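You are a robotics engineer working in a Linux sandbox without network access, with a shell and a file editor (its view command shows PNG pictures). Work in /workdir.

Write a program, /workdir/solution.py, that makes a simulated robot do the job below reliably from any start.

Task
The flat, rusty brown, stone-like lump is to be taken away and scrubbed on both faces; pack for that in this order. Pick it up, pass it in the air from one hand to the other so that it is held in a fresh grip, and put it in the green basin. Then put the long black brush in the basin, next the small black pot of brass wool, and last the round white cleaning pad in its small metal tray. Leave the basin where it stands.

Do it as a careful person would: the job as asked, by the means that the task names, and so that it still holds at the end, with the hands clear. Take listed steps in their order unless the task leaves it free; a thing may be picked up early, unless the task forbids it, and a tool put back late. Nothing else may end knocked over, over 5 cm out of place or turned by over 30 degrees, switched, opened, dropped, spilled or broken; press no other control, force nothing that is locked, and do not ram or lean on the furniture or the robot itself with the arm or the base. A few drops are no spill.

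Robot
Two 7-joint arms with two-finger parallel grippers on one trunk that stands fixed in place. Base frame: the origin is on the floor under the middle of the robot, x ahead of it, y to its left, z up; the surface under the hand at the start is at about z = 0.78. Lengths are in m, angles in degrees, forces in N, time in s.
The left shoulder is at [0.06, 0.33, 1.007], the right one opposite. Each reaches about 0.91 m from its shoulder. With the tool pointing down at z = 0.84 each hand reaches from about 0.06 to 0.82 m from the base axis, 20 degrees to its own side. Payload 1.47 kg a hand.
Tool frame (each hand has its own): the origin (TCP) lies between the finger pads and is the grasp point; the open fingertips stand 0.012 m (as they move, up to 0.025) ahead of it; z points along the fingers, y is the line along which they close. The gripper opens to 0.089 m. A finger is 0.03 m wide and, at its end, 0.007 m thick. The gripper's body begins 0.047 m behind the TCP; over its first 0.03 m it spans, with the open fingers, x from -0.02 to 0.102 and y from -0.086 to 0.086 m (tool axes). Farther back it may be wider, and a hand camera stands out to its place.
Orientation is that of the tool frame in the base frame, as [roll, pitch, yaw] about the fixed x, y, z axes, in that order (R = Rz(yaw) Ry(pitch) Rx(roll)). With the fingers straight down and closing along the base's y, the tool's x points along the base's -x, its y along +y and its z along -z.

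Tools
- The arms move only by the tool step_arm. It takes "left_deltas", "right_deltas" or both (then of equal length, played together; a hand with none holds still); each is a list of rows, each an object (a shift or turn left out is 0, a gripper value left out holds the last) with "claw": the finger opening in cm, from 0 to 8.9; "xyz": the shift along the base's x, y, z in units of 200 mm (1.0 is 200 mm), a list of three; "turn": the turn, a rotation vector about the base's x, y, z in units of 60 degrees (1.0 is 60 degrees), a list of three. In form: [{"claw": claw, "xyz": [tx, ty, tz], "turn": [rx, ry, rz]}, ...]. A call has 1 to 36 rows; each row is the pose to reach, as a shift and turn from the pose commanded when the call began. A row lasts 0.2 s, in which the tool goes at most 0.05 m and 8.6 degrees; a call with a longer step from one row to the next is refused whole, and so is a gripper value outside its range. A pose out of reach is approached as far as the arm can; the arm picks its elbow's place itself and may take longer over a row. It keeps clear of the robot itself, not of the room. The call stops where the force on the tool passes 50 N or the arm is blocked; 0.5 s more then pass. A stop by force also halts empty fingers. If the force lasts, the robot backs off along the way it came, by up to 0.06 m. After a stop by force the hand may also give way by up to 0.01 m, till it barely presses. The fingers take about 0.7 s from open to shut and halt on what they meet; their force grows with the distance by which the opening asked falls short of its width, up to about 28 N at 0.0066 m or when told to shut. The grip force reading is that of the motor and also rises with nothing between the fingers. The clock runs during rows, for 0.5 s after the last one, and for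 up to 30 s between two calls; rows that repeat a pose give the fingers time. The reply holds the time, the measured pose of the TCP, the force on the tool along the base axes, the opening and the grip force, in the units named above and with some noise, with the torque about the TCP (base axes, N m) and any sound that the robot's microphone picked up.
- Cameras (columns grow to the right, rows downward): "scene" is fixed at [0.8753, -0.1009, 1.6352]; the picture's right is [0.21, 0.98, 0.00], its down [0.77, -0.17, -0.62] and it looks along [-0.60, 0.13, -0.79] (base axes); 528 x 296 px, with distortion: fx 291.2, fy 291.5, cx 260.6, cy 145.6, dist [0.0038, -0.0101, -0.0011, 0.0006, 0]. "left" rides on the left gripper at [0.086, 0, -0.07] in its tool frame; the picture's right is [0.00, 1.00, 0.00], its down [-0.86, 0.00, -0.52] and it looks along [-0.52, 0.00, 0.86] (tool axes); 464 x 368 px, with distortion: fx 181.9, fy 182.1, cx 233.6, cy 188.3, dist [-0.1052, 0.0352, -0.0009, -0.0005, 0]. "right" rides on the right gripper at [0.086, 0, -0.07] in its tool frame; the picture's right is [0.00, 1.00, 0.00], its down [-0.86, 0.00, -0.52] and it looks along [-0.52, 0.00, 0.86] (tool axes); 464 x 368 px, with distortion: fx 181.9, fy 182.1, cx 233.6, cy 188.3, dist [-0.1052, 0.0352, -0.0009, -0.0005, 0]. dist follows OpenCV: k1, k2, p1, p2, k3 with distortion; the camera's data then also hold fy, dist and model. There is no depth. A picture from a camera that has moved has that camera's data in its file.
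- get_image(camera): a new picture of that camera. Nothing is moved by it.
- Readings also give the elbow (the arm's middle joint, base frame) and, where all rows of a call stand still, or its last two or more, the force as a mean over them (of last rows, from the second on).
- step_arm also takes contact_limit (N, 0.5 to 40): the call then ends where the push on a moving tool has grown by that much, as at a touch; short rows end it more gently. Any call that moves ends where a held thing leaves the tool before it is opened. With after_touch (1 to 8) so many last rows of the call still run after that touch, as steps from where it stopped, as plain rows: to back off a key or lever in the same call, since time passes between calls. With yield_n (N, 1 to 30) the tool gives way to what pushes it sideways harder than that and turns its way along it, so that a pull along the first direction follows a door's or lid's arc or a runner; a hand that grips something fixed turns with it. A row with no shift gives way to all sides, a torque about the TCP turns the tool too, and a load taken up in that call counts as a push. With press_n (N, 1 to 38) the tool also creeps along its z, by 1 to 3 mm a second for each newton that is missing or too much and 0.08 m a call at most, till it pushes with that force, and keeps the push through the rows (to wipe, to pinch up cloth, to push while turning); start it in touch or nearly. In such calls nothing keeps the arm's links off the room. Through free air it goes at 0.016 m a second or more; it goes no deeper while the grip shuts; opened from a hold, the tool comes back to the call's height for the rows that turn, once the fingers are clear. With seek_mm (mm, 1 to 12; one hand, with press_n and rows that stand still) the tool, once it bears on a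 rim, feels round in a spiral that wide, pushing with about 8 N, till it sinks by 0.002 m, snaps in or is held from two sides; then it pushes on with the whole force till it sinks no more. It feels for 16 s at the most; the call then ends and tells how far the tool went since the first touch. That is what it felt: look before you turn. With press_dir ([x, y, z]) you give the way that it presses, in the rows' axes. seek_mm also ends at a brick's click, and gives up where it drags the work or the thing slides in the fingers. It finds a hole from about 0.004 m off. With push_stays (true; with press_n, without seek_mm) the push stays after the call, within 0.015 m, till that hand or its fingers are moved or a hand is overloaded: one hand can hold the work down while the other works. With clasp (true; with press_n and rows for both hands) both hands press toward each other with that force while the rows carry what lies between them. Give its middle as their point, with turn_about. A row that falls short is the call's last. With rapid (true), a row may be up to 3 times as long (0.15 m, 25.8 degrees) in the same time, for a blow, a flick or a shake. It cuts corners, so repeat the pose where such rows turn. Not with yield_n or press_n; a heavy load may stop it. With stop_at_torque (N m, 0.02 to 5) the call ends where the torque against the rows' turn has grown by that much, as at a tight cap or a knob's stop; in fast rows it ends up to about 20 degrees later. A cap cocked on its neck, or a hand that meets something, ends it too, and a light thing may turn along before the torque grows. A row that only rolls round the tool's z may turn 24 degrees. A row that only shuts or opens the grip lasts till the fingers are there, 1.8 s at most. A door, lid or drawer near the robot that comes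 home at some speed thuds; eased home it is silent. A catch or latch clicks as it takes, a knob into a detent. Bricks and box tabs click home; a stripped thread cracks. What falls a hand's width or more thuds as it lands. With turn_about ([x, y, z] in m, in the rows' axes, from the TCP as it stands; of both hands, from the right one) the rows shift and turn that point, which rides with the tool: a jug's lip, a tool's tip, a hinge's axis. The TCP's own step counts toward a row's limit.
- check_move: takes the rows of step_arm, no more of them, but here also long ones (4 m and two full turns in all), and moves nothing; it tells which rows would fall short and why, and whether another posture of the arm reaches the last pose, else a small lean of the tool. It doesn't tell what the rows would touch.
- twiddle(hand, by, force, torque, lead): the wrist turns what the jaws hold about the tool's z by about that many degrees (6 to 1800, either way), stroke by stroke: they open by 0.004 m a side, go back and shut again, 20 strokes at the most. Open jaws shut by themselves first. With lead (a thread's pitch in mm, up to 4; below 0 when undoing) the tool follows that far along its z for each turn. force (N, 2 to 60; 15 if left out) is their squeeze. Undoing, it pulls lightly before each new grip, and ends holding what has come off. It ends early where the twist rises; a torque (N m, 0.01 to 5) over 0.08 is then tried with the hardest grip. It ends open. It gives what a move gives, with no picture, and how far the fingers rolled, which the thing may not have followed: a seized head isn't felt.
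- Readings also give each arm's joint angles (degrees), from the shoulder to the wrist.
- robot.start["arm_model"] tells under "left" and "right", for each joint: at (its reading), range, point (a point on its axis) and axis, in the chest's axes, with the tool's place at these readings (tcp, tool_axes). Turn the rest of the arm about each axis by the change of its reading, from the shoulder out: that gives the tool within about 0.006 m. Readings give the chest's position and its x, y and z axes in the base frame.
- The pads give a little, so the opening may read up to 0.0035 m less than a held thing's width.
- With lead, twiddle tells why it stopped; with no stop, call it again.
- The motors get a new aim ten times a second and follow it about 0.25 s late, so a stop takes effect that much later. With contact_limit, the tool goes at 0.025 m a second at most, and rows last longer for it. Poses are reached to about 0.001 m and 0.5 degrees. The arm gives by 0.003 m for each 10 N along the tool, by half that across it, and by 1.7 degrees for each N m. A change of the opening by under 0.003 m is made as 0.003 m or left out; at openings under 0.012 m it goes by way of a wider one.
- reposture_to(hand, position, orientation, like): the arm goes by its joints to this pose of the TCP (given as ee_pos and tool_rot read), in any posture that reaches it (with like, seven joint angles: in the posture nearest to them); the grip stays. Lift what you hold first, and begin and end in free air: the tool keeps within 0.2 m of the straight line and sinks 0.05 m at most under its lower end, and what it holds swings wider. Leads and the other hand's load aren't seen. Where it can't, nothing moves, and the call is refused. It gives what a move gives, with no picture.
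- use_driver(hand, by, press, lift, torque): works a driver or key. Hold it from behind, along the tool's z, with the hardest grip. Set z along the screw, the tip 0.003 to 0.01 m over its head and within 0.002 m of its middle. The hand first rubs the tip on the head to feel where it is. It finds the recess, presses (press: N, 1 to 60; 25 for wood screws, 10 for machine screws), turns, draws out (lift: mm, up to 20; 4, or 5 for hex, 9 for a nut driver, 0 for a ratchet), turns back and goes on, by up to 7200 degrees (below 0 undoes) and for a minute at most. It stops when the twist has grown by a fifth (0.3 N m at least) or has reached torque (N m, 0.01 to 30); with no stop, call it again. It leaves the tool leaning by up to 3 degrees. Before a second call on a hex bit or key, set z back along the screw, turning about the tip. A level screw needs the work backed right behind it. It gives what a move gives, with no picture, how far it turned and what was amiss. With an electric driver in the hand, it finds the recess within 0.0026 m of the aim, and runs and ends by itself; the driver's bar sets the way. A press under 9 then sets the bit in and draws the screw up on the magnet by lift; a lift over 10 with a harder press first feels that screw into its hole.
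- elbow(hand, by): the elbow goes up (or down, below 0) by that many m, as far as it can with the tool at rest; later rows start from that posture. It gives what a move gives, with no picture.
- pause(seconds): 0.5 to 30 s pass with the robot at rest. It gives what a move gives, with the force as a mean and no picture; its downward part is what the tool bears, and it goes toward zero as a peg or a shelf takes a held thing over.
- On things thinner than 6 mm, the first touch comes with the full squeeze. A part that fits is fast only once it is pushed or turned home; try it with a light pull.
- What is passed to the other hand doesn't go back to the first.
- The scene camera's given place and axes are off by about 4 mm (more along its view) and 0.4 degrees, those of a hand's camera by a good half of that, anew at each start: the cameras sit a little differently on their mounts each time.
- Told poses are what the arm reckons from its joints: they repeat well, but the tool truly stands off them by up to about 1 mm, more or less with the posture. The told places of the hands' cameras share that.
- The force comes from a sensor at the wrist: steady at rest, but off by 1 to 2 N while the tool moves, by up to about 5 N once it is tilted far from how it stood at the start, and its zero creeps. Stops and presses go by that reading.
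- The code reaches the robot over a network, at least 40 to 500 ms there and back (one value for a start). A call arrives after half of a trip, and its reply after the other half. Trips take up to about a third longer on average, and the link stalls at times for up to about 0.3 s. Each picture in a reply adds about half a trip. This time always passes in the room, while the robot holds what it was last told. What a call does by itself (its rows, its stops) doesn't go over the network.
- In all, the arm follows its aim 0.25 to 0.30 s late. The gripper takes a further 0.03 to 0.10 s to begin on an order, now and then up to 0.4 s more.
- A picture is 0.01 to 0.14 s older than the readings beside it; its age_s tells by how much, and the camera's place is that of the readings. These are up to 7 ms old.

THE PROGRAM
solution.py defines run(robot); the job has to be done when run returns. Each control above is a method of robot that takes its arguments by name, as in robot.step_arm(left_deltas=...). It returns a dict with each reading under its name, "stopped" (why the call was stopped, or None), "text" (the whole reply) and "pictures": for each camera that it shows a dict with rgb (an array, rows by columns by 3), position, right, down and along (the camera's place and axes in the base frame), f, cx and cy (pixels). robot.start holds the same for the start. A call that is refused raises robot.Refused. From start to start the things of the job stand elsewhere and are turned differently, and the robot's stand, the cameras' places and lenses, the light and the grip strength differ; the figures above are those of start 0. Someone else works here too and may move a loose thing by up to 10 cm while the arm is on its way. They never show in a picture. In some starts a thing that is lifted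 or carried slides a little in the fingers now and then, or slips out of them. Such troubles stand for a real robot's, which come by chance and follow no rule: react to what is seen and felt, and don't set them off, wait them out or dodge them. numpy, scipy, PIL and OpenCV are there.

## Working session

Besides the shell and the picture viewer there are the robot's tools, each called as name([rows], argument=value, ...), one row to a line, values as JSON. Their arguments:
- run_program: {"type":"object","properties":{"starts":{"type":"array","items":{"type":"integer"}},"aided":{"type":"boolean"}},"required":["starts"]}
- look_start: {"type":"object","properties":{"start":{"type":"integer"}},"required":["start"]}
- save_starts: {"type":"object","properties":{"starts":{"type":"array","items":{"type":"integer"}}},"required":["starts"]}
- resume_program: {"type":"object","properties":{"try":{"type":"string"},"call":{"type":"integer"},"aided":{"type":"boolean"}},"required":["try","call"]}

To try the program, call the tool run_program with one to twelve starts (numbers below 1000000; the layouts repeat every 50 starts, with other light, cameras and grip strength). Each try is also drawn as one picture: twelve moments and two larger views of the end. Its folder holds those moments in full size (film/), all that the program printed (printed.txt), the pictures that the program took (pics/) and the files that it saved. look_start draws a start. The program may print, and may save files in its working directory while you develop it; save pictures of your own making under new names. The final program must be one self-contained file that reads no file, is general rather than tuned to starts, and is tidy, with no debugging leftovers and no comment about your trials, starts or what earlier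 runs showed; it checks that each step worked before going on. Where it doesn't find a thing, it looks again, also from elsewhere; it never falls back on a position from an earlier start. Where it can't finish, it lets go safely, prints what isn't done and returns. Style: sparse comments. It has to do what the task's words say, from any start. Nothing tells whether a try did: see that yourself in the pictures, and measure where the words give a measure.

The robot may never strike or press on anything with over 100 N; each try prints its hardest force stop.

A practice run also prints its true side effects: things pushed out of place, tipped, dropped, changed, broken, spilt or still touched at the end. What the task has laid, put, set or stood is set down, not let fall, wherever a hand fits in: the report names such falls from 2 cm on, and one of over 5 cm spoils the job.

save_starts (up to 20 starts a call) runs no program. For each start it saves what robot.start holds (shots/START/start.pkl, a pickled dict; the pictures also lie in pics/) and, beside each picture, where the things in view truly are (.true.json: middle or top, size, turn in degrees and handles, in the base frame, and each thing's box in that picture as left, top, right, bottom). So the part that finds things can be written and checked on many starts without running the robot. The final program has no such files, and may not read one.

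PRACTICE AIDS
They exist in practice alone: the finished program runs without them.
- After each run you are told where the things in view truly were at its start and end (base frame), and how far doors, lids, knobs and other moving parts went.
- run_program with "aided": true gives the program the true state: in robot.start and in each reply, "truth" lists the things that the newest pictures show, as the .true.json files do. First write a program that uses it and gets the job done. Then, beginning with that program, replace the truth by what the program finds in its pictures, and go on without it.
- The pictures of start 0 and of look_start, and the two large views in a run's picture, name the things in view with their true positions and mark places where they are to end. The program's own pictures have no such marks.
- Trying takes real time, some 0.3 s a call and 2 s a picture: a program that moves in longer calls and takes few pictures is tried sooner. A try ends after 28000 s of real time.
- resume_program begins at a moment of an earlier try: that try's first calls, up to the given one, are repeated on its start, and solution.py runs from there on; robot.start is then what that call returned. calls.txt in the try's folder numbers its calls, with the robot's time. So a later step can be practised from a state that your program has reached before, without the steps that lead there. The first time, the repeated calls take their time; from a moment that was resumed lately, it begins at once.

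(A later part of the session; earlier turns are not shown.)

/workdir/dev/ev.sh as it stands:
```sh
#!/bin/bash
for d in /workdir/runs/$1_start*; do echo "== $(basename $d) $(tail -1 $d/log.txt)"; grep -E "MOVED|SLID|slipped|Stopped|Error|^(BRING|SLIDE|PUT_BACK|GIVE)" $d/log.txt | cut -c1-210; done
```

run_program(starts=[366,367,368,369,370,371,373,374,375,376,378,379], aided=true)

```text
start 366: the program ran to its end; ended at 321 s after 141 calls; force stops 0; side effects: none; picture: runs/032_start366/film.png
truly, at the start (base frame, m): rusty scrap iron lump middle [0.292, -0.182, 0.792], turned -120.0 degrees; basin top [0.34, 0.18, 0.784], turned 90.0 degrees; flux brush middle [0.62, 0.035, 0.789], turned 94.0 degrees; brass wool tip cleaner middle [0.54, 0.18, 0.795], turned 90.0 degrees; alcohol pad middle [0.65, 0.174, 0.787], turned 128.0 degrees; basin middle [0.34, 0.18, 0.833], turned 90.0 degrees; soldering iron middle [0.573, 0.28, 0.825], turned -180.0 degrees; solder reel middle [0.566, 0.077, 0.794], turned 70.0 degrees; lid middle [0.52, -0.02, 0.798], turned 90.0 degrees; soldering iron stand middle [0.58, 0.28, 0.807], turned 90.0 degrees; soldering station middle [0.544, 0.43, 0.83], turned 90.0 degrees; rosin tin middle [0.52, -0.02, 0.79], turned 90.0 degrees; insulating tape middle [0.5, -0.115, 0.789], turned 90.0 degrees
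truly, at the end (base frame, m): rusty scrap iron lump middle [0.341, 0.129, 0.796], turned 32.0 degrees; basin top [0.34, 0.18, 0.784], turned 90.0 degrees; flux brush middle [0.288, 0.189, 0.793], turned 82.0 degrees; brass wool tip cleaner middle [0.343, 0.229, 0.799], turned 62.0 degrees; alcohol pad middle [0.41, 0.193, 0.791], turned -33.0 degrees; cross screwdriver middle [0.23, -0.4, 0.795], turned 90.0 degrees; soldering station middle [0.544, 0.43, 0.83], turned 90.0 degrees; soldering station plug middle [0.52, 0.703, 0.88], turned 0.0 degrees; soldering station cord middle [0.514, 0.61, 0.794]; anode cap middle [0.545, -0.395, 0.787], turned 90.0 degrees; tube screw middle [0.57, -0.632, 0.837], turned 99.0 degrees; basin middle [0.34, 0.18, 0.833], turned 90.0 degrees; degaussing lead middle [0.599, -0.506, 0.8]; temperature dial middle [0.619, 0.448, 0.813], turned to 0.0 degrees (shut 0.0, open 270.0); soldering station switch middle [0.611, 0.394, 0.814], turned to -12.0 degrees (shut -12.0, open 12.0); soldering iron middle [0.573, 0.28, 0.825], turned -180.0 degrees
truly, parts that move: temperature dial turns from 0 (shut) to 270 (open) degrees: 0 at the start, 0 to 0 on the way, 0 at the end; soldering station switch turns from -12 (shut) to 12 (open) degrees: -12 at the start, -12 to -12 on the way, -12 at the end
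the rusty lump slipped from the right hand; fetching it again
the rusty lump slipped from the right hand; fetching it again
All four things are in the basin.
cpu 11 s pics 30 calls 141

start 367: the program ran to its end; ended at 461 s after 188 calls; force stops 0; side effects: basin was pushed out of place; picture: runs/032_start367/film.png
truly, at the start (base frame, m): rusty scrap iron lump middle [0.279, -0.125, 0.792], turned 28.0 degrees; basin top [0.34, 0.13, 0.784], turned 90.0 degrees; flux brush middle [0.62, -0.015, 0.789], turned 94.0 degrees; brass wool tip cleaner middle [0.54, 0.13, 0.795], turned 90.0 degrees; alcohol pad middle [0.617, 0.123, 0.787], turned -81.0 degrees; basin middle [0.34, 0.13, 0.833], turned 90.0 degrees; insulating tape middle [0.5, -0.165, 0.789], turned 90.0 degrees; lid middle [0.52, -0.07, 0.798], turned 90.0 degrees; rosin tin middle [0.52, -0.07, 0.79], turned 90.0 degrees; tube neck board middle [0.535, -0.281, 0.789], turned 90.0 degrees; solder reel middle [0.566, 0.027, 0.794], turned 70.0 degrees; soldering iron middle [0.573, 0.23, 0.825], turned -180.0 degrees; soldering station middle [0.544, 0.38, 0.83], turned 90.0 degrees; soldering iron stand middle [0.58, 0.23, 0.807], turned 90.0 degrees
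truly, at the end (base frame, m): rusty scrap iron lump middle [0.34, 0.171, 0.796], turned -145.0 degrees; basin top [0.336, 0.228, 0.784], turned 92.0 degrees; flux brush middle [0.281, 0.228, 0.793], turned 90.0 degrees; brass wool tip cleaner middle [0.334, 0.277, 0.799], turned 106.0 degrees; alcohol pad middle [0.388, 0.237, 0.791], turned -141.0 degrees; cross screwdriver middle [0.23, -0.45, 0.795], turned 90.0 degrees; soldering station middle [0.544, 0.38, 0.83], turned 90.0 degrees; basin middle [0.336, 0.228, 0.833], turned 92.0 degrees; soldering station cord middle [0.514, 0.56, 0.794]; anode cap middle [0.545, -0.445, 0.787], turned 90.0 degrees; degaussing lead middle [0.599, -0.556, 0.8]; tube screw middle [0.57, -0.682, 0.837], turned 99.0 degrees; tube neck board middle [0.535, -0.281, 0.789], turned 90.0 degrees
truly, parts that move: soldering station switch turns from -12 (shut) to 12 (open) degrees: -12 at the start, -12 to -12 on the way, -12 at the end; temperature dial turns from 0 (shut) to 270 (open) degrees: 0 at the start, 0 to 0 on the way, 0 at the end
the rusty lump slipped from the right hand; fetching it again
the rusty lump slipped from the right hand; fetching it again
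All four things are in the basin.
cpu 17 s pics 40 calls 188

start 368: the program ran to its end; ended at 288 s after 120 calls; force stops 0; side effects: none; picture: runs/032_start368/film.png
truly, at the start (base frame, m): rusty scrap iron lump middle [0.383, -0.316, 0.792], turned 177.0 degrees; basin top [0.34, 0.13, 0.784], turned 90.0 degrees; flux brush middle [0.62, -0.015, 0.789], turned 94.0 degrees; brass wool tip cleaner middle [0.549, 0.14, 0.795], turned -176.0 degrees; alcohol pad middle [0.649, 0.135, 0.787], turned -128.0 degrees; basin middle [0.34, 0.13, 0.833], turned 90.0 degrees; insulating tape middle [0.5, -0.165, 0.789], turned 90.0 degrees; lid middle [0.52, -0.07, 0.798], turned 90.0 degrees; rosin tin middle [0.52, -0.07, 0.79], turned 90.0 degrees; soldering iron middle [0.573, 0.23, 0.825], turned -180.0 degrees; tube neck board middle [0.535, -0.281, 0.789], turned 90.0 degrees; solder reel middle [0.566, 0.027, 0.794], turned 70.0 degrees; soldering station middle [0.544, 0.38, 0.83], turned 90.0 degrees; soldering iron stand middle [0.58, 0.23, 0.807], turned 90.0 degrees
truly, at the end (base frame, m): rusty scrap iron lump middle [0.342, 0.076, 0.796], turned 32.0 degrees; basin top [0.34, 0.13, 0.784], turned 90.0 degrees; flux brush middle [0.291, 0.134, 0.793], turned 85.0 degrees; brass wool tip cleaner middle [0.343, 0.177, 0.799], turned 118.0 degrees; alcohol pad middle [0.411, 0.14, 0.791], turned 28.0 degrees; cross screwdriver middle [0.23, -0.45, 0.795], turned 90.0 degrees; soldering station plug middle [0.52, 0.653, 0.88], turned 0.0 degrees; soldering station middle [0.544, 0.38, 0.83], turned 90.0 degrees; soldering station cord middle [0.514, 0.56, 0.794]; anode cap middle [0.545, -0.445, 0.787], turned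 90.0 degrees; temperature dial middle [0.619, 0.398, 0.813], turned to 0.0 degrees (shut 0.0, open 270.0); tube neck board middle [0.535, -0.281, 0.789], turned 90.0 degrees; soldering station switch middle [0.611, 0.344, 0.814], turned to -12.0 degrees (shut -12.0, open 12.0); basin middle [0.34, 0.13, 0.833], turned 90.0 degrees
truly, parts that move: temperature dial turns from 0 (shut) to 270 (open) degrees: 0 at the start, 0 to 0 on the way, 0 at the end; soldering station switch turns from -12 (shut) to 12 (open) degrees: -12 at the start, -12 to -12 on the way, -12 at the end; lighter lever slides from 0 (shut) to 3 (open) mm: -0 at the start, -0 to -0 on the way, -0 at the end
All four things are in the basin.
cpu 9 s pics 27 calls 120

start 369: the program ran to its end; ended at 283 s after 128 calls; force stops 0; side effects: none; picture: runs/032_start369/film.png
truly, at the start (base frame, m): rusty scrap iron lump middle [0.287, -0.169, 0.792], turned -171.0 degrees; basin top [0.39, 0.18, 0.784], turned 90.0 degrees; flux brush middle [0.67, 0.035, 0.789], turned 94.0 degrees; brass wool tip cleaner middle [0.621, 0.189, 0.795], turned -106.0 degrees; alcohol pad middle [0.913, 0.188, 0.787], turned 13.0 degrees; basin middle [0.39, 0.18, 0.833], turned 90.0 degrees; insulating tape middle [0.55, -0.115, 0.789], turned 90.0 degrees; lid middle [0.57, -0.02, 0.798], turned 90.0 degrees; rosin tin middle [0.57, -0.02, 0.79], turned 90.0 degrees
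truly, at the end (base frame, m): rusty scrap iron lump middle [0.39, 0.134, 0.796], turned 156.0 degrees; basin top [0.39, 0.18, 0.784], turned 90.0 degrees; flux brush middle [0.336, 0.185, 0.793], turned 86.0 degrees; brass wool tip cleaner middle [0.399, 0.233, 0.799], turned -100.0 degrees; alcohol pad middle [0.454, 0.196, 0.791], turned 0.0 degrees; cross screwdriver middle [0.28, -0.4, 0.795], turned 90.0 degrees; soldering station middle [0.594, 0.43, 0.83], turned 90.0 degrees; soldering station plug middle [0.57, 0.703, 0.88], turned 0.0 degrees; basin middle [0.39, 0.18, 0.833], turned 90.0 degrees; soldering station cord middle [0.564, 0.61, 0.794]; anode cap middle [0.595, -0.395, 0.787], turned 90.0 degrees
truly, parts that move: soldering station switch turns from -12 (shut) to 12 (open) degrees: -12 at the start, -12 to -12 on the way, -12 at the end; temperature dial turns from 0 (shut) to 270 (open) degrees: 0 at the start, 0 to 0 on the way, 0 at the end; lighter lever slides from 0 (shut) to 3 (open) mm: -0 at the start, -0 to -0 on the way, -0 at the end
the rusty lump slipped from the right hand; fetching it again
All four things are in the basin.
cpu 12 s pics 27 calls 128

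start 370: the program ran to its end; ended at 267 s after 110 calls; force stops 0; side effects: none; picture: runs/032_start370/film.png
truly, at the start (base frame, m): rusty scrap iron lump middle [0.258, -0.075, 0.792], turned 159.0 degrees; basin top [0.34, 0.18, 0.784], turned 90.0 degrees; flux brush middle [0.632, 0.02, 0.789], turned 89.0 degrees; brass wool tip cleaner middle [0.54, 0.18, 0.795], turned 90.0 degrees; alcohol pad middle [0.659, 0.184, 0.787], turned -111.0 degrees; basin middle [0.34, 0.18, 0.833], turned 90.0 degrees; soldering station middle [0.544, 0.43, 0.83], turned 90.0 degrees; soldering iron middle [0.573, 0.28, 0.825], turned -180.0 degrees; soldering iron stand middle [0.58, 0.28, 0.807], turned 90.0 degrees; lid middle [0.52, -0.02, 0.798], turned 90.0 degrees; insulating tape middle [0.5, -0.115, 0.789], turned 90.0 degrees; soldering station switch middle [0.611, 0.394, 0.814], turned to -12.0 degrees (shut -12.0, open 12.0); tube neck board middle [0.535, -0.231, 0.789], turned 90.0 degrees; solder reel middle [0.566, 0.077, 0.794], turned 70.0 degrees
truly, at the end (base frame, m): rusty scrap iron lump middle [0.341, 0.13, 0.796], turned 32.0 degrees; basin top [0.34, 0.18, 0.784], turned 90.0 degrees; flux brush middle [0.288, 0.189, 0.793], turned 82.0 degrees; brass wool tip cleaner middle [0.341, 0.229, 0.799], turned 82.0 degrees; alcohol pad middle [0.41, 0.198, 0.791], turned 90.0 degrees; cross screwdriver middle [0.23, -0.4, 0.795], turned 90.0 degrees; soldering station middle [0.544, 0.43, 0.83], turned 90.0 degrees; soldering station cord middle [0.514, 0.61, 0.794]; anode cap middle [0.545, -0.395, 0.787], turned 90.0 degrees; basin middle [0.34, 0.18, 0.833], turned 90.0 degrees; degaussing lead middle [0.599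, -0.506, 0.8]; soldering station switch middle [0.611, 0.394, 0.814], turned to -12.0 degrees (shut -12.0, open 12.0); soldering iron middle [0.573, 0.28, 0.825], turned -180.0 degrees; tube neck board middle [0.535, -0.231, 0.789], turned 90.0 degrees
truly, parts that move: soldering station switch turns from -12 (shut) to 12 (open) degrees: -12 at the start, -12 to -12 on the way, -12 at the end; lighter lever slides from 0 (shut) to 3 (open) mm: -0 at the start, -0 to -0 on the way, -0 at the end; temperature dial turns from 0 (shut) to 270 (open) degrees: 0 at the start, 0 to 0 on the way, 0 at the end
All four things are in the basin.
cpu 9 s pics 24 calls 110

start 371: the program ran to its end; ended at 271 s after 119 calls; force stops 0; side effects: none; picture: runs/032_start371/film.png
truly, at the start (base frame, m): rusty scrap iron lump middle [0.245, -0.288, 0.792], turned 86.0 degrees; basin top [0.34, 0.13, 0.784], turned 90.0 degrees; flux brush middle [0.62, -0.015, 0.789], turned 94.0 degrees; brass wool tip cleaner middle [0.54, 0.13, 0.795], turned 90.0 degrees; alcohol pad middle [0.625, 0.14, 0.787], turned 90.0 degrees; basin middle [0.34, 0.13, 0.833], turned 90.0 degrees; insulating tape middle [0.5, -0.165, 0.789], turned 90.0 degrees; lid middle [0.52, -0.07, 0.798], turned 90.0 degrees; rosin tin middle [0.52, -0.07, 0.79], turned 90.0 degrees; soldering iron middle [0.573, 0.23, 0.825], turned -180.0 degrees; soldering station middle [0.544, 0.38, 0.83], turned 90.0 degrees
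truly, at the end (base frame, m): rusty scrap iron lump middle [0.339, 0.079, 0.796], turned 35.0 degrees; basin top [0.34, 0.13, 0.784], turned 90.0 degrees; flux brush middle [0.286, 0.14, 0.793], turned 84.0 degrees; brass wool tip cleaner middle [0.339, 0.179, 0.799], turned 47.0 degrees; alcohol pad middle [0.408, 0.143, 0.791], turned -26.0 degrees; cross screwdriver middle [0.23, -0.45, 0.795], turned 90.0 degrees; soldering station plug middle [0.52, 0.653, 0.88], turned 0.0 degrees; soldering station middle [0.544, 0.38, 0.83], turned 90.0 degrees; soldering station cord middle [0.514, 0.56, 0.794]; anode cap middle [0.545, -0.445, 0.787], turned 90.0 degrees; degaussing lead middle [0.599, -0.556, 0.8]; tube screw middle [0.571, -0.682, 0.837], turned 99.0 degrees; temperature dial middle [0.618, 0.398, 0.813], turned to 0.0 degrees (shut 0.0, open 270.0); tube neck board middle [0.535, -0.281, 0.789], turned 90.0 degrees; soldering station switch middle [0.611, 0.344, 0.814], turned to -12.0 degrees (shut -12.0, open 12.0); basin middle [0.34, 0.13, 0.833], turned 90.0 degrees
truly, parts that move: temperature dial turns from 0 (shut) to 270 (open) degrees: 0 at the start, 0 to 0 on the way, 0 at the end; soldering station switch turns from -12 (shut) to 12 (open) degrees: -12 at the start, -12 to -12 on the way, -12 at the end; lighter lever slides from 0 (shut) to 3 (open) mm: -0 at the start, -0 to -0 on the way, -0 at the end
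All four things are in the basin.
cpu 10 s pics 26 calls 119

start 373: the program ran to its end; ended at 264 s after 115 calls; force stops 0; side effects: none; picture: runs/032_start373/film.png
truly, at the start (base frame, m): rusty scrap iron lump middle [0.34, -0.333, 0.792], turned -73.0 degrees; basin top [0.34, 0.08, 0.784], turned 90.0 degrees; flux brush middle [0.62, -0.065, 0.789], turned 94.0 degrees; brass wool tip cleaner middle [0.54, 0.08, 0.795], turned 90.0 degrees; alcohol pad middle [0.658, 0.061, 0.787], turned -64.0 degrees; basin middle [0.34, 0.08, 0.833], turned 90.0 degrees; insulating tape middle [0.5, -0.215, 0.789], turned 90.0 degrees; lid middle [0.52, -0.12, 0.798], turned 90.0 degrees; rosin tin middle [0.52, -0.12, 0.79], turned 90.0 degrees; tube neck board middle [0.535, -0.331, 0.789], turned 90.0 degrees; soldering iron middle [0.573, 0.18, 0.825], turned -180.0 degrees; solder reel middle [0.566, -0.022, 0.794], turned 70.0 degrees; soldering station middle [0.544, 0.33, 0.83], turned 90.0 degrees; soldering iron stand middle [0.58, 0.18, 0.807], turned 90.0 degrees
truly, at the end (base frame, m): rusty scrap iron lump middle [0.343, 0.032, 0.796], turned -143.0 degrees; basin top [0.34, 0.08, 0.784], turned 90.0 degrees; flux brush middle [0.288, 0.083, 0.793], turned 88.0 degrees; brass wool tip cleaner middle [0.339, 0.127, 0.799], turned 88.0 degrees; alcohol pad middle [0.411, 0.087, 0.791], turned 154.0 degrees; cross screwdriver middle [0.23, -0.5, 0.795], turned 90.0 degrees; soldering station plug middle [0.52, 0.603, 0.88], turned 0.0 degrees; soldering station cord middle [0.514, 0.51, 0.794]; soldering station middle [0.544, 0.33, 0.83], turned 90.0 degrees; anode cap middle [0.545, -0.495, 0.787], turned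 90.0 degrees; tube neck board middle [0.535, -0.331, 0.789], turned 90.0 degrees; degaussing lead middle [0.599, -0.606, 0.8]; temperature dial middle [0.618, 0.348, 0.813], turned to 0.0 degrees (shut 0.0, open 270.0); insulating tape middle [0.5, -0.215, 0.789], turned 90.0 degrees; bench power supply plug middle [0.68, 0.603, 0.88], turned 0.0 degrees; soldering station switch middle [0.611, 0.294, 0.814], turned to -12.0 degrees (shut -12.0, open 12.0)
truly, parts that move: temperature dial turns from 0 (shut) to 270 (open) degrees: 0 at the start, 0 to 0 on the way, 0 at the end; soldering station switch turns from -12 (shut) to 12 (open) degrees: -12 at the start, -12 to -12 on the way, -12 at the end; lighter lever slides from 0 (shut) to 3 (open) mm: -0 at the start, -0 to -0 on the way, -0 at the end
All four things are in the basin.
cpu 9 s pics 25 calls 115

start 374: the program ran to its end; ended at 279 s after 114 calls; force stops 0; side effects: none; picture: runs/032_start374/film.png
truly, at the start (base frame, m): rusty scrap iron lump middle [0.37, -0.326, 0.792], turned 45.0 degrees; basin top [0.34, 0.13, 0.784], turned 90.0 degrees; flux brush middle [0.62, -0.015, 0.789], turned 94.0 degrees; brass wool tip cleaner middle [0.54, 0.13, 0.795], turned 90.0 degrees; alcohol pad middle [0.652, 0.123, 0.787], turned 97.0 degrees; basin middle [0.34, 0.13, 0.833], turned 90.0 degrees; insulating tape middle [0.5, -0.165, 0.789], turned 90.0 degrees; lid middle [0.52, -0.07, 0.798], turned 90.0 degrees; rosin tin middle [0.52, -0.07, 0.79], turned 90.0 degrees; soldering iron middle [0.573, 0.23, 0.825], turned -180.0 degrees; tube neck board middle [0.535, -0.281, 0.789], turned 90.0 degrees; solder reel middle [0.566, 0.027, 0.794], turned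 70.0 degrees; soldering iron stand middle [0.58, 0.23, 0.807], turned 90.0 degrees; soldering station middle [0.544, 0.38, 0.83], turned 90.0 degrees; soldering station switch middle [0.611, 0.344, 0.814], turned to -12.0 degrees (shut -12.0, open 12.0)
truly, at the end (base frame, m): rusty scrap iron lump middle [0.342, 0.085, 0.796], turned 38.0 degrees; basin top [0.34, 0.13, 0.784], turned 90.0 degrees; flux brush middle [0.29, 0.137, 0.793], turned 85.0 degrees; brass wool tip cleaner middle [0.352, 0.182, 0.799], turned 65.0 degrees; alcohol pad middle [0.413, 0.135, 0.791], turned -69.0 degrees; cross screwdriver middle [0.23, -0.45, 0.795], turned 90.0 degrees; soldering station plug middle [0.52, 0.653, 0.88], turned 0.0 degrees; soldering station middle [0.544, 0.38, 0.83], turned 90.0 degrees; soldering station cord middle [0.514, 0.56, 0.794]; anode cap middle [0.545, -0.445, 0.787], turned 90.0 degrees; degaussing lead middle [0.599, -0.556, 0.8]; tube screw middle [0.57, -0.682, 0.837], turned 99.0 degrees; temperature dial middle [0.619, 0.398, 0.813], turned to 0.0 degrees (shut 0.0, open 270.0); tube neck board middle [0.535, -0.281, 0.789], turned 90.0 degrees; soldering station switch middle [0.611, 0.344, 0.814], turned to -12.0 degrees (shut -12.0, open 12.0); basin middle [0.34, 0.13, 0.833], turned 90.0 degrees
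truly, parts that move: soldering station switch turns from -12 (shut) to 12 (open) degrees: -12 at the start, -12 to -12 on the way, -12 at the end; temperature dial turns from 0 (shut) to 270 (open) degrees: 0 at the start, 0 to 0 on the way, 0 at the end; lighter lever slides from 0 (shut) to 3 (open) mm: -0 at the start, -0 to -0 on the way, -0 at the end
All four things are in the basin.
cpu 9 s pics 25 calls 114

start 375: the program ran to its end; ended at 311 s after 137 calls; force stops 0; side effects: none; picture: runs/032_start375/film.png
truly, at the start (base frame, m): rusty scrap iron lump middle [0.315, -0.165, 0.792], turned -173.0 degrees; basin top [0.34, 0.08, 0.784], turned 90.0 degrees; flux brush middle [0.62, -0.065, 0.789], turned 94.0 degrees; brass wool tip cleaner middle [0.54, 0.08, 0.795], turned 90.0 degrees; alcohol pad middle [0.625, 0.09, 0.787], turned 90.0 degrees; basin middle [0.34, 0.08, 0.833], turned 90.0 degrees; lid middle [0.52, -0.12, 0.798], turned 90.0 degrees; insulating tape middle [0.5, -0.215, 0.789], turned 90.0 degrees; soldering iron middle [0.573, 0.18, 0.825], turned -180.0 degrees; soldering station middle [0.544, 0.33, 0.83], turned 90.0 degrees; rosin tin middle [0.52, -0.12, 0.79], turned 90.0 degrees; soldering iron stand middle [0.58, 0.18, 0.807], turned 90.0 degrees; tube neck board middle [0.535, -0.331, 0.789], turned 90.0 degrees
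truly, at the end (base frame, m): rusty scrap iron lump middle [0.34, 0.032, 0.796], turned 157.0 degrees; basin top [0.341, 0.08, 0.784], turned 90.0 degrees; flux brush middle [0.296, 0.09, 0.793], turned 68.0 degrees; brass wool tip cleaner middle [0.376, 0.119, 0.799], turned 38.0 degrees; alcohol pad middle [0.397, 0.061, 0.791], turned 28.0 degrees; soldering station plug middle [0.52, 0.603, 0.88], turned 0.0 degrees; cross screwdriver middle [0.23, -0.5, 0.795], turned 90.0 degrees; soldering station cord middle [0.514, 0.51, 0.794]; soldering station middle [0.544, 0.33, 0.83], turned 90.0 degrees; anode cap middle [0.545, -0.495, 0.787], turned 90.0 degrees; tube neck board middle [0.535, -0.331, 0.789], turned 90.0 degrees; temperature dial middle [0.618, 0.348, 0.813], turned to 0.0 degrees (shut 0.0, open 270.0); degaussing lead middle [0.599, -0.606, 0.8]; insulating tape middle [0.5, -0.215, 0.789], turned 90.0 degrees; soldering station switch middle [0.611, 0.294, 0.814], turned to -12.0 degrees (shut -12.0, open 12.0); tube screw middle [0.571, -0.732, 0.837], turned 99.0 degrees
truly, parts that move: temperature dial turns from 0 (shut) to 270 (open) degrees: 0 at the start, 0 to 0 on the way, 0 at the end; soldering station switch turns from -12 (shut) to 12 (open) degrees: -12 at the start, -12 to -12 on the way, -12 at the end; lighter lever slides from 0 (shut) to 3 (open) mm: -0 at the start, -0 to -0 on the way, -0 at the end
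All four things are in the basin.
cpu 12 s pics 31 calls 137

start 376: the program ran to its end; ended at 358 s after 129 calls; force stops 0; side effects: flux brush was let fall 3 cm into its place; picture: runs/032_start376/film.png
truly, at the start (base frame, m): rusty scrap iron lump middle [0.294, -0.158, 0.792], turned 176.0 degrees; basin top [0.34, 0.13, 0.784], turned 90.0 degrees; flux brush middle [0.62, -0.015, 0.789], turned 94.0 degrees; brass wool tip cleaner middle [0.54, 0.13, 0.795], turned 90.0 degrees; alcohol pad middle [0.631, 0.145, 0.787], turned 100.0 degrees; basin middle [0.34, 0.13, 0.833], turned 90.0 degrees; lid middle [0.52, -0.07, 0.798], turned 90.0 degrees; insulating tape middle [0.5, -0.165, 0.789], turned 90.0 degrees; rosin tin middle [0.52, -0.07, 0.79], turned 90.0 degrees; soldering station middle [0.544, 0.38, 0.83], turned 90.0 degrees; solder reel middle [0.566, 0.027, 0.794], turned 70.0 degrees; soldering iron middle [0.573, 0.23, 0.825], turned -180.0 degrees; tube neck board middle [0.535, -0.281, 0.789], turned 90.0 degrees
truly, at the end (base frame, m): rusty scrap iron lump middle [0.34, 0.082, 0.796], turned 35.0 degrees; basin top [0.34, 0.13, 0.784], turned 90.0 degrees; flux brush middle [0.313, 0.142, 0.793], turned 66.0 degrees; brass wool tip cleaner middle [0.393, 0.156, 0.799], turned -25.0 degrees; alcohol pad middle [0.275, 0.155, 0.791], turned 141.0 degrees; cross screwdriver middle [0.23, -0.45, 0.795], turned 90.0 degrees; soldering station plug middle [0.52, 0.653, 0.88], turned 0.0 degrees; soldering station middle [0.544, 0.38, 0.83], turned 90.0 degrees; soldering station cord middle [0.514, 0.56, 0.794]; anode cap middle [0.545, -0.445, 0.787], turned 90.0 degrees; temperature dial middle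 [0.619, 0.398, 0.813], turned to 0.0 degrees (shut 0.0, open 270.0); tube neck board middle [0.535, -0.281, 0.789], turned 90.0 degrees; soldering station switch middle [0.611, 0.344, 0.814], turned to -12.0 degrees (shut -12.0, open 12.0); basin middle [0.34, 0.13, 0.833], turned 90.0 degrees
truly, parts that move: temperature dial turns from 0 (shut) to 270 (open) degrees: 0 at the start, 0 to 0 on the way, 0 at the end; soldering station switch turns from -12 (shut) to 12 (open) degrees: -12 at the start, -12 to -12 on the way, -12 at the end
All four things are in the basin.
cpu 11 s pics 28 calls 129

start 378: the program ran to its end; ended at 269 s after 114 calls; force stops 0; side effects: none; picture: runs/032_start378/film.png
truly, at the start (base frame, m): rusty scrap iron lump middle [0.415, -0.209, 0.792], turned 13.0 degrees; basin top [0.39, 0.18, 0.784], turned 90.0 degrees; flux brush middle [0.67, 0.035, 0.789], turned 94.0 degrees; brass wool tip cleaner middle [0.59, 0.18, 0.795], turned 90.0 degrees; alcohol pad middle [0.709, 0.177, 0.787], turned -145.0 degrees; basin middle [0.39, 0.18, 0.833], turned 90.0 degrees; insulating tape middle [0.55, -0.115, 0.789], turned 90.0 degrees; lid middle [0.57, -0.02, 0.798], turned 90.0 degrees; rosin tin middle [0.57, -0.02, 0.79], turned 90.0 degrees; tube neck board middle [0.585, -0.231, 0.789], turned 90.0 degrees; solder reel middle [0.616, 0.078, 0.794], turned 70.0 degrees; soldering iron middle [0.623, 0.28, 0.825], turned -180.0 degrees
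truly, at the end (base frame, m): rusty scrap iron lump middle [0.393, 0.131, 0.796], turned -140.0 degrees; basin top [0.39, 0.18, 0.784], turned 90.0 degrees; flux brush middle [0.339, 0.184, 0.793], turned 86.0 degrees; brass wool tip cleaner middle [0.388, 0.228, 0.799], turned 85.0 degrees; alcohol pad middle [0.456, 0.192, 0.791], turned 60.0 degrees; cross screwdriver middle [0.28, -0.4, 0.795], turned 90.0 degrees; soldering station middle [0.594, 0.43, 0.83], turned 90.0 degrees; soldering station plug middle [0.57, 0.703, 0.88], turned 0.0 degrees; basin middle [0.39, 0.18, 0.833], turned 90.0 degrees; soldering station cord middle [0.564, 0.61, 0.794]; anode cap middle [0.595, -0.395, 0.787], turned 90.0 degrees
truly, parts that move: temperature dial turns from 0 (shut) to 270 (open) degrees: 0 at the start, 0 to 0 on the way, 0 at the end; soldering station switch turns from -12 (shut) to 12 (open) degrees: -12 at the start, -12 to -12 on the way, -12 at the end
All four things are in the basin.
cpu 9 s pics 24 calls 114

start 379: the program ran to its end; ended at 290 s after 133 calls; force stops 0; side effects: none; picture: runs/032_start379/film.png
truly, at the start (base frame, m): rusty scrap iron lump middle [0.382, -0.211, 0.792], turned -86.0 degrees; basin top [0.34, 0.08, 0.784], turned 90.0 degrees; flux brush middle [0.62, -0.065, 0.789], turned 94.0 degrees; brass wool tip cleaner middle [0.54, 0.08, 0.795], turned 90.0 degrees; alcohol pad middle [0.648, 0.093, 0.787], turned -124.0 degrees; insulating tape middle [0.5, -0.215, 0.789], turned 90.0 degrees; basin middle [0.34, 0.08, 0.833], turned 90.0 degrees; lid middle [0.52, -0.12, 0.798], turned 90.0 degrees; rosin tin middle [0.52, -0.12, 0.79], turned 90.0 degrees; tube neck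 board middle [0.535, -0.331, 0.789], turned 90.0 degrees; solder reel middle [0.566, -0.022, 0.794], turned 70.0 degrees; soldering iron middle [0.573, 0.18, 0.825], turned -180.0 degrees; soldering station middle [0.544, 0.33, 0.83], turned 90.0 degrees
truly, at the end (base frame, m): rusty scrap iron lump middle [0.343, 0.033, 0.796], turned -140.0 degrees; basin top [0.34, 0.08, 0.784], turned 90.0 degrees; flux brush middle [0.284, 0.082, 0.793], turned 88.0 degrees; brass wool tip cleaner middle [0.339, 0.13, 0.799], turned 48.0 degrees; alcohol pad middle [0.409, 0.093, 0.791], turned 137.0 degrees; soldering station plug middle [0.52, 0.603, 0.88], turned 0.0 degrees; cross screwdriver middle [0.23, -0.5, 0.795], turned 90.0 degrees; soldering station cord middle [0.514, 0.51, 0.794]; soldering station middle [0.544, 0.33, 0.83], turned 90.0 degrees; anode cap middle [0.545, -0.495, 0.787], turned 90.0 degrees; tube neck board middle [0.535, -0.331, 0.789], turned 90.0 degrees; degaussing lead middle [0.599, -0.606, 0.8]; temperature dial middle [0.618, 0.348, 0.813], turned to 0.0 degrees (shut 0.0, open 270.0); bench power supply plug middle [0.68, 0.603, 0.88], turned 0.0 degrees; insulating tape middle [0.5, -0.215, 0.789], turned 90.0 degrees; soldering station switch middle [0.611, 0.294, 0.814], turned to -12.0 degrees (shut -12.0, open 12.0)
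truly, parts that move: temperature dial turns from 0 (shut) to 270 (open) degrees: 0 at the start, 0 to 0 on the way, 0 at the end; soldering station switch turns from -12 (shut) to 12 (open) degrees: -12 at the start, -12 to -12 on the way, -12 at the end
the cleaning pad slipped from the left hand; fetching it again
All four things are in the basin.
cpu 11 s pics 30 calls 133
```

```bash
cd /workdir/dev; ./ev.sh 032 | grep -v "neck board\|battery" | head -120; ls ../runs/032_start367 ../runs/032_start367/film
```

```text
== 032_start366 cpu 11 s pics 30 calls 141
  SLID call 19 t 42-45 right rusty lump [3.0, 0.0, 10.0] -> [-7.0, 6.0, 167.0] tilt 1 -> 0 z 0.792 w 0.0282 stopped in row 18 (right hand): the held thing left the tool; the commanded pose is now th
the rusty lump slipped from the right hand; fetching it again
  SLID call 35 t 77-79 right rusty lump [1.0, 0.0, 9.0] -> [12.0, 8.0, 164.0] tilt 8 -> 0 z 0.792 w 0.0 stopped in row 5 (right hand): the held thing left the tool; the commanded pose is now the
the rusty lump slipped from the right hand; fetching it again
  SLID call 89 t 198-204 left black brush [35.0, 0.0, 16.0] -> [36.0, -1.0, 21.0] tilt 0 -> 3 z 0.974 w 0.0122 
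== 032_start367 cpu 17 s pics 40 calls 188
  SLID call 20 t 52-57 right rusty lump [-5.0, -0.0, 7.0] -> [-4.0, -0.0, 12.0] tilt 11 -> 3 z 0.938 w 0.0808 
  MOVED call 27 basin [0.34, 0.13, 0.833] -> [0.338, 0.126, 0.842] d 0.010 yaw 90.0 -> 91.0 tilt 4
  MOVED call 28 basin [0.338, 0.126, 0.842] -> [0.333, 0.119, 0.85] d 0.012 yaw 91.0 -> 93.0 tilt 9
  MOVED call 29 basin [0.333, 0.119, 0.85] -> [0.335, 0.148, 0.84] d 0.031 yaw 93.0 -> 92.0 tilt 3
  MOVED call 33 basin [0.334, 0.147, 0.842] -> [0.332, 0.138, 0.855] d 0.016 yaw 93.0 -> 93.0 tilt 12
  MOVED call 34 basin [0.332, 0.138, 0.855] -> [0.335, 0.151, 0.833] d 0.026 yaw 93.0 -> 93.0 tilt 0
  MOVED call 37 basin [0.335, 0.151, 0.833] -> [0.334, 0.149, 0.839] d 0.006 yaw 93.0 -> 93.0 tilt 3
  MOVED call 38 basin [0.334, 0.149, 0.839] -> [0.33, 0.147, 0.86] d 0.021 yaw 93.0 -> 94.0 tilt 15
  MOVED call 39 basin [0.33, 0.147, 0.86] -> [0.329, 0.207, 0.866] d 0.060 yaw 94.0 -> 94.0 tilt 19
  MOVED call 40 basin [0.329, 0.207, 0.866] -> [0.331, 0.216, 0.855] d 0.014 yaw 94.0 -> 94.0 tilt 12
  MOVED call 41 basin [0.331, 0.216, 0.855] -> [0.336, 0.228, 0.833] d 0.026 yaw 94.0 -> 92.0 tilt 0
PUT_BACK rusty lump
  SLID call 62 t 158-160 right rusty lump [-8.0, -1.0, 8.0] -> [-27.0, 0.0, 172.0] tilt 0 -> 0 z 0.792 w 0.0365 stopped in row 9 (right hand): the held thing left the tool; the commanded pose is now the
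the rusty lump slipped from the right hand; fetching it again
the rusty lump slipped from the right hand; fetching it again
  SLID call 93 t 230-235 right rusty lump [-6.0, -0.0, 8.0] -> [-5.0, 0.0, 11.0] tilt 0 -> 11 z 0.947 w 0.0808 
== 032_start368 cpu 9 s pics 27 calls 120
  MOVED call 95 alcohol pad [0.649, 0.135, 0.787] -> [0.558, 0.117, 0.787] d 0.093 yaw -128.0 -> -127.0 tilt 0
== 032_start369 cpu 12 s pics 27 calls 128
the rusty lump slipped from the right hand; fetching it again
== 032_start370 cpu 9 s pics 24 calls 110
== 032_start371 cpu 10 s pics 26 calls 119
  MOVED call 75 brass wool tip cleaner [0.54, 0.13, 0.795] -> [0.521, 0.154, 0.795] d 0.031 yaw 90.0 -> 93.0 tilt 0
== 032_start373 cpu 9 s pics 25 calls 115
== 032_start374 cpu 9 s pics 25 calls 114
  MOVED call 16 rusty scrap iron lump [0.37, -0.326, 0.792] -> [0.376, -0.326, 0.792] d 0.006 yaw 45.0 -> 45.0 tilt 0
== 032_start375 cpu 12 s pics 31 calls 137
  MOVED call 51 flux brush [0.62, -0.065, 0.789] -> [0.645, -0.047, 0.789] d 0.031 yaw 94.0 -> 94.0 tilt 0
== 032_start376 cpu 11 s pics 28 calls 129
  MOVED call 52 flux brush [0.62, -0.015, 0.789] -> [0.622, 0.03, 0.789] d 0.045 yaw 94.0 -> 93.0 tilt 0
== 032_start378 cpu 9 s pics 24 calls 114
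== 032_start379 cpu 11 s pics 30 calls 133
  MOVED call 11 rusty scrap iron lump [0.382, -0.211, 0.792] -> [0.392, -0.126, 0.792] d 0.086 yaw -86.0 -> -80.0 tilt 0
the cleaning pad slipped from the left hand; fetching it again
../runs/032_start367:
calls.txt
film
film.png
log.txt
pics
printed.txt
rec.pkl
solution.py

../runs/032_start367/film:
00_0s.png
01_24s.png
02_57s.png
03_81s.png
04_116s.png
05_153s.png
06_186s.png
07_235s.png
08_277s.png
09_341s.png
10_393s.png
11_461s.png
```

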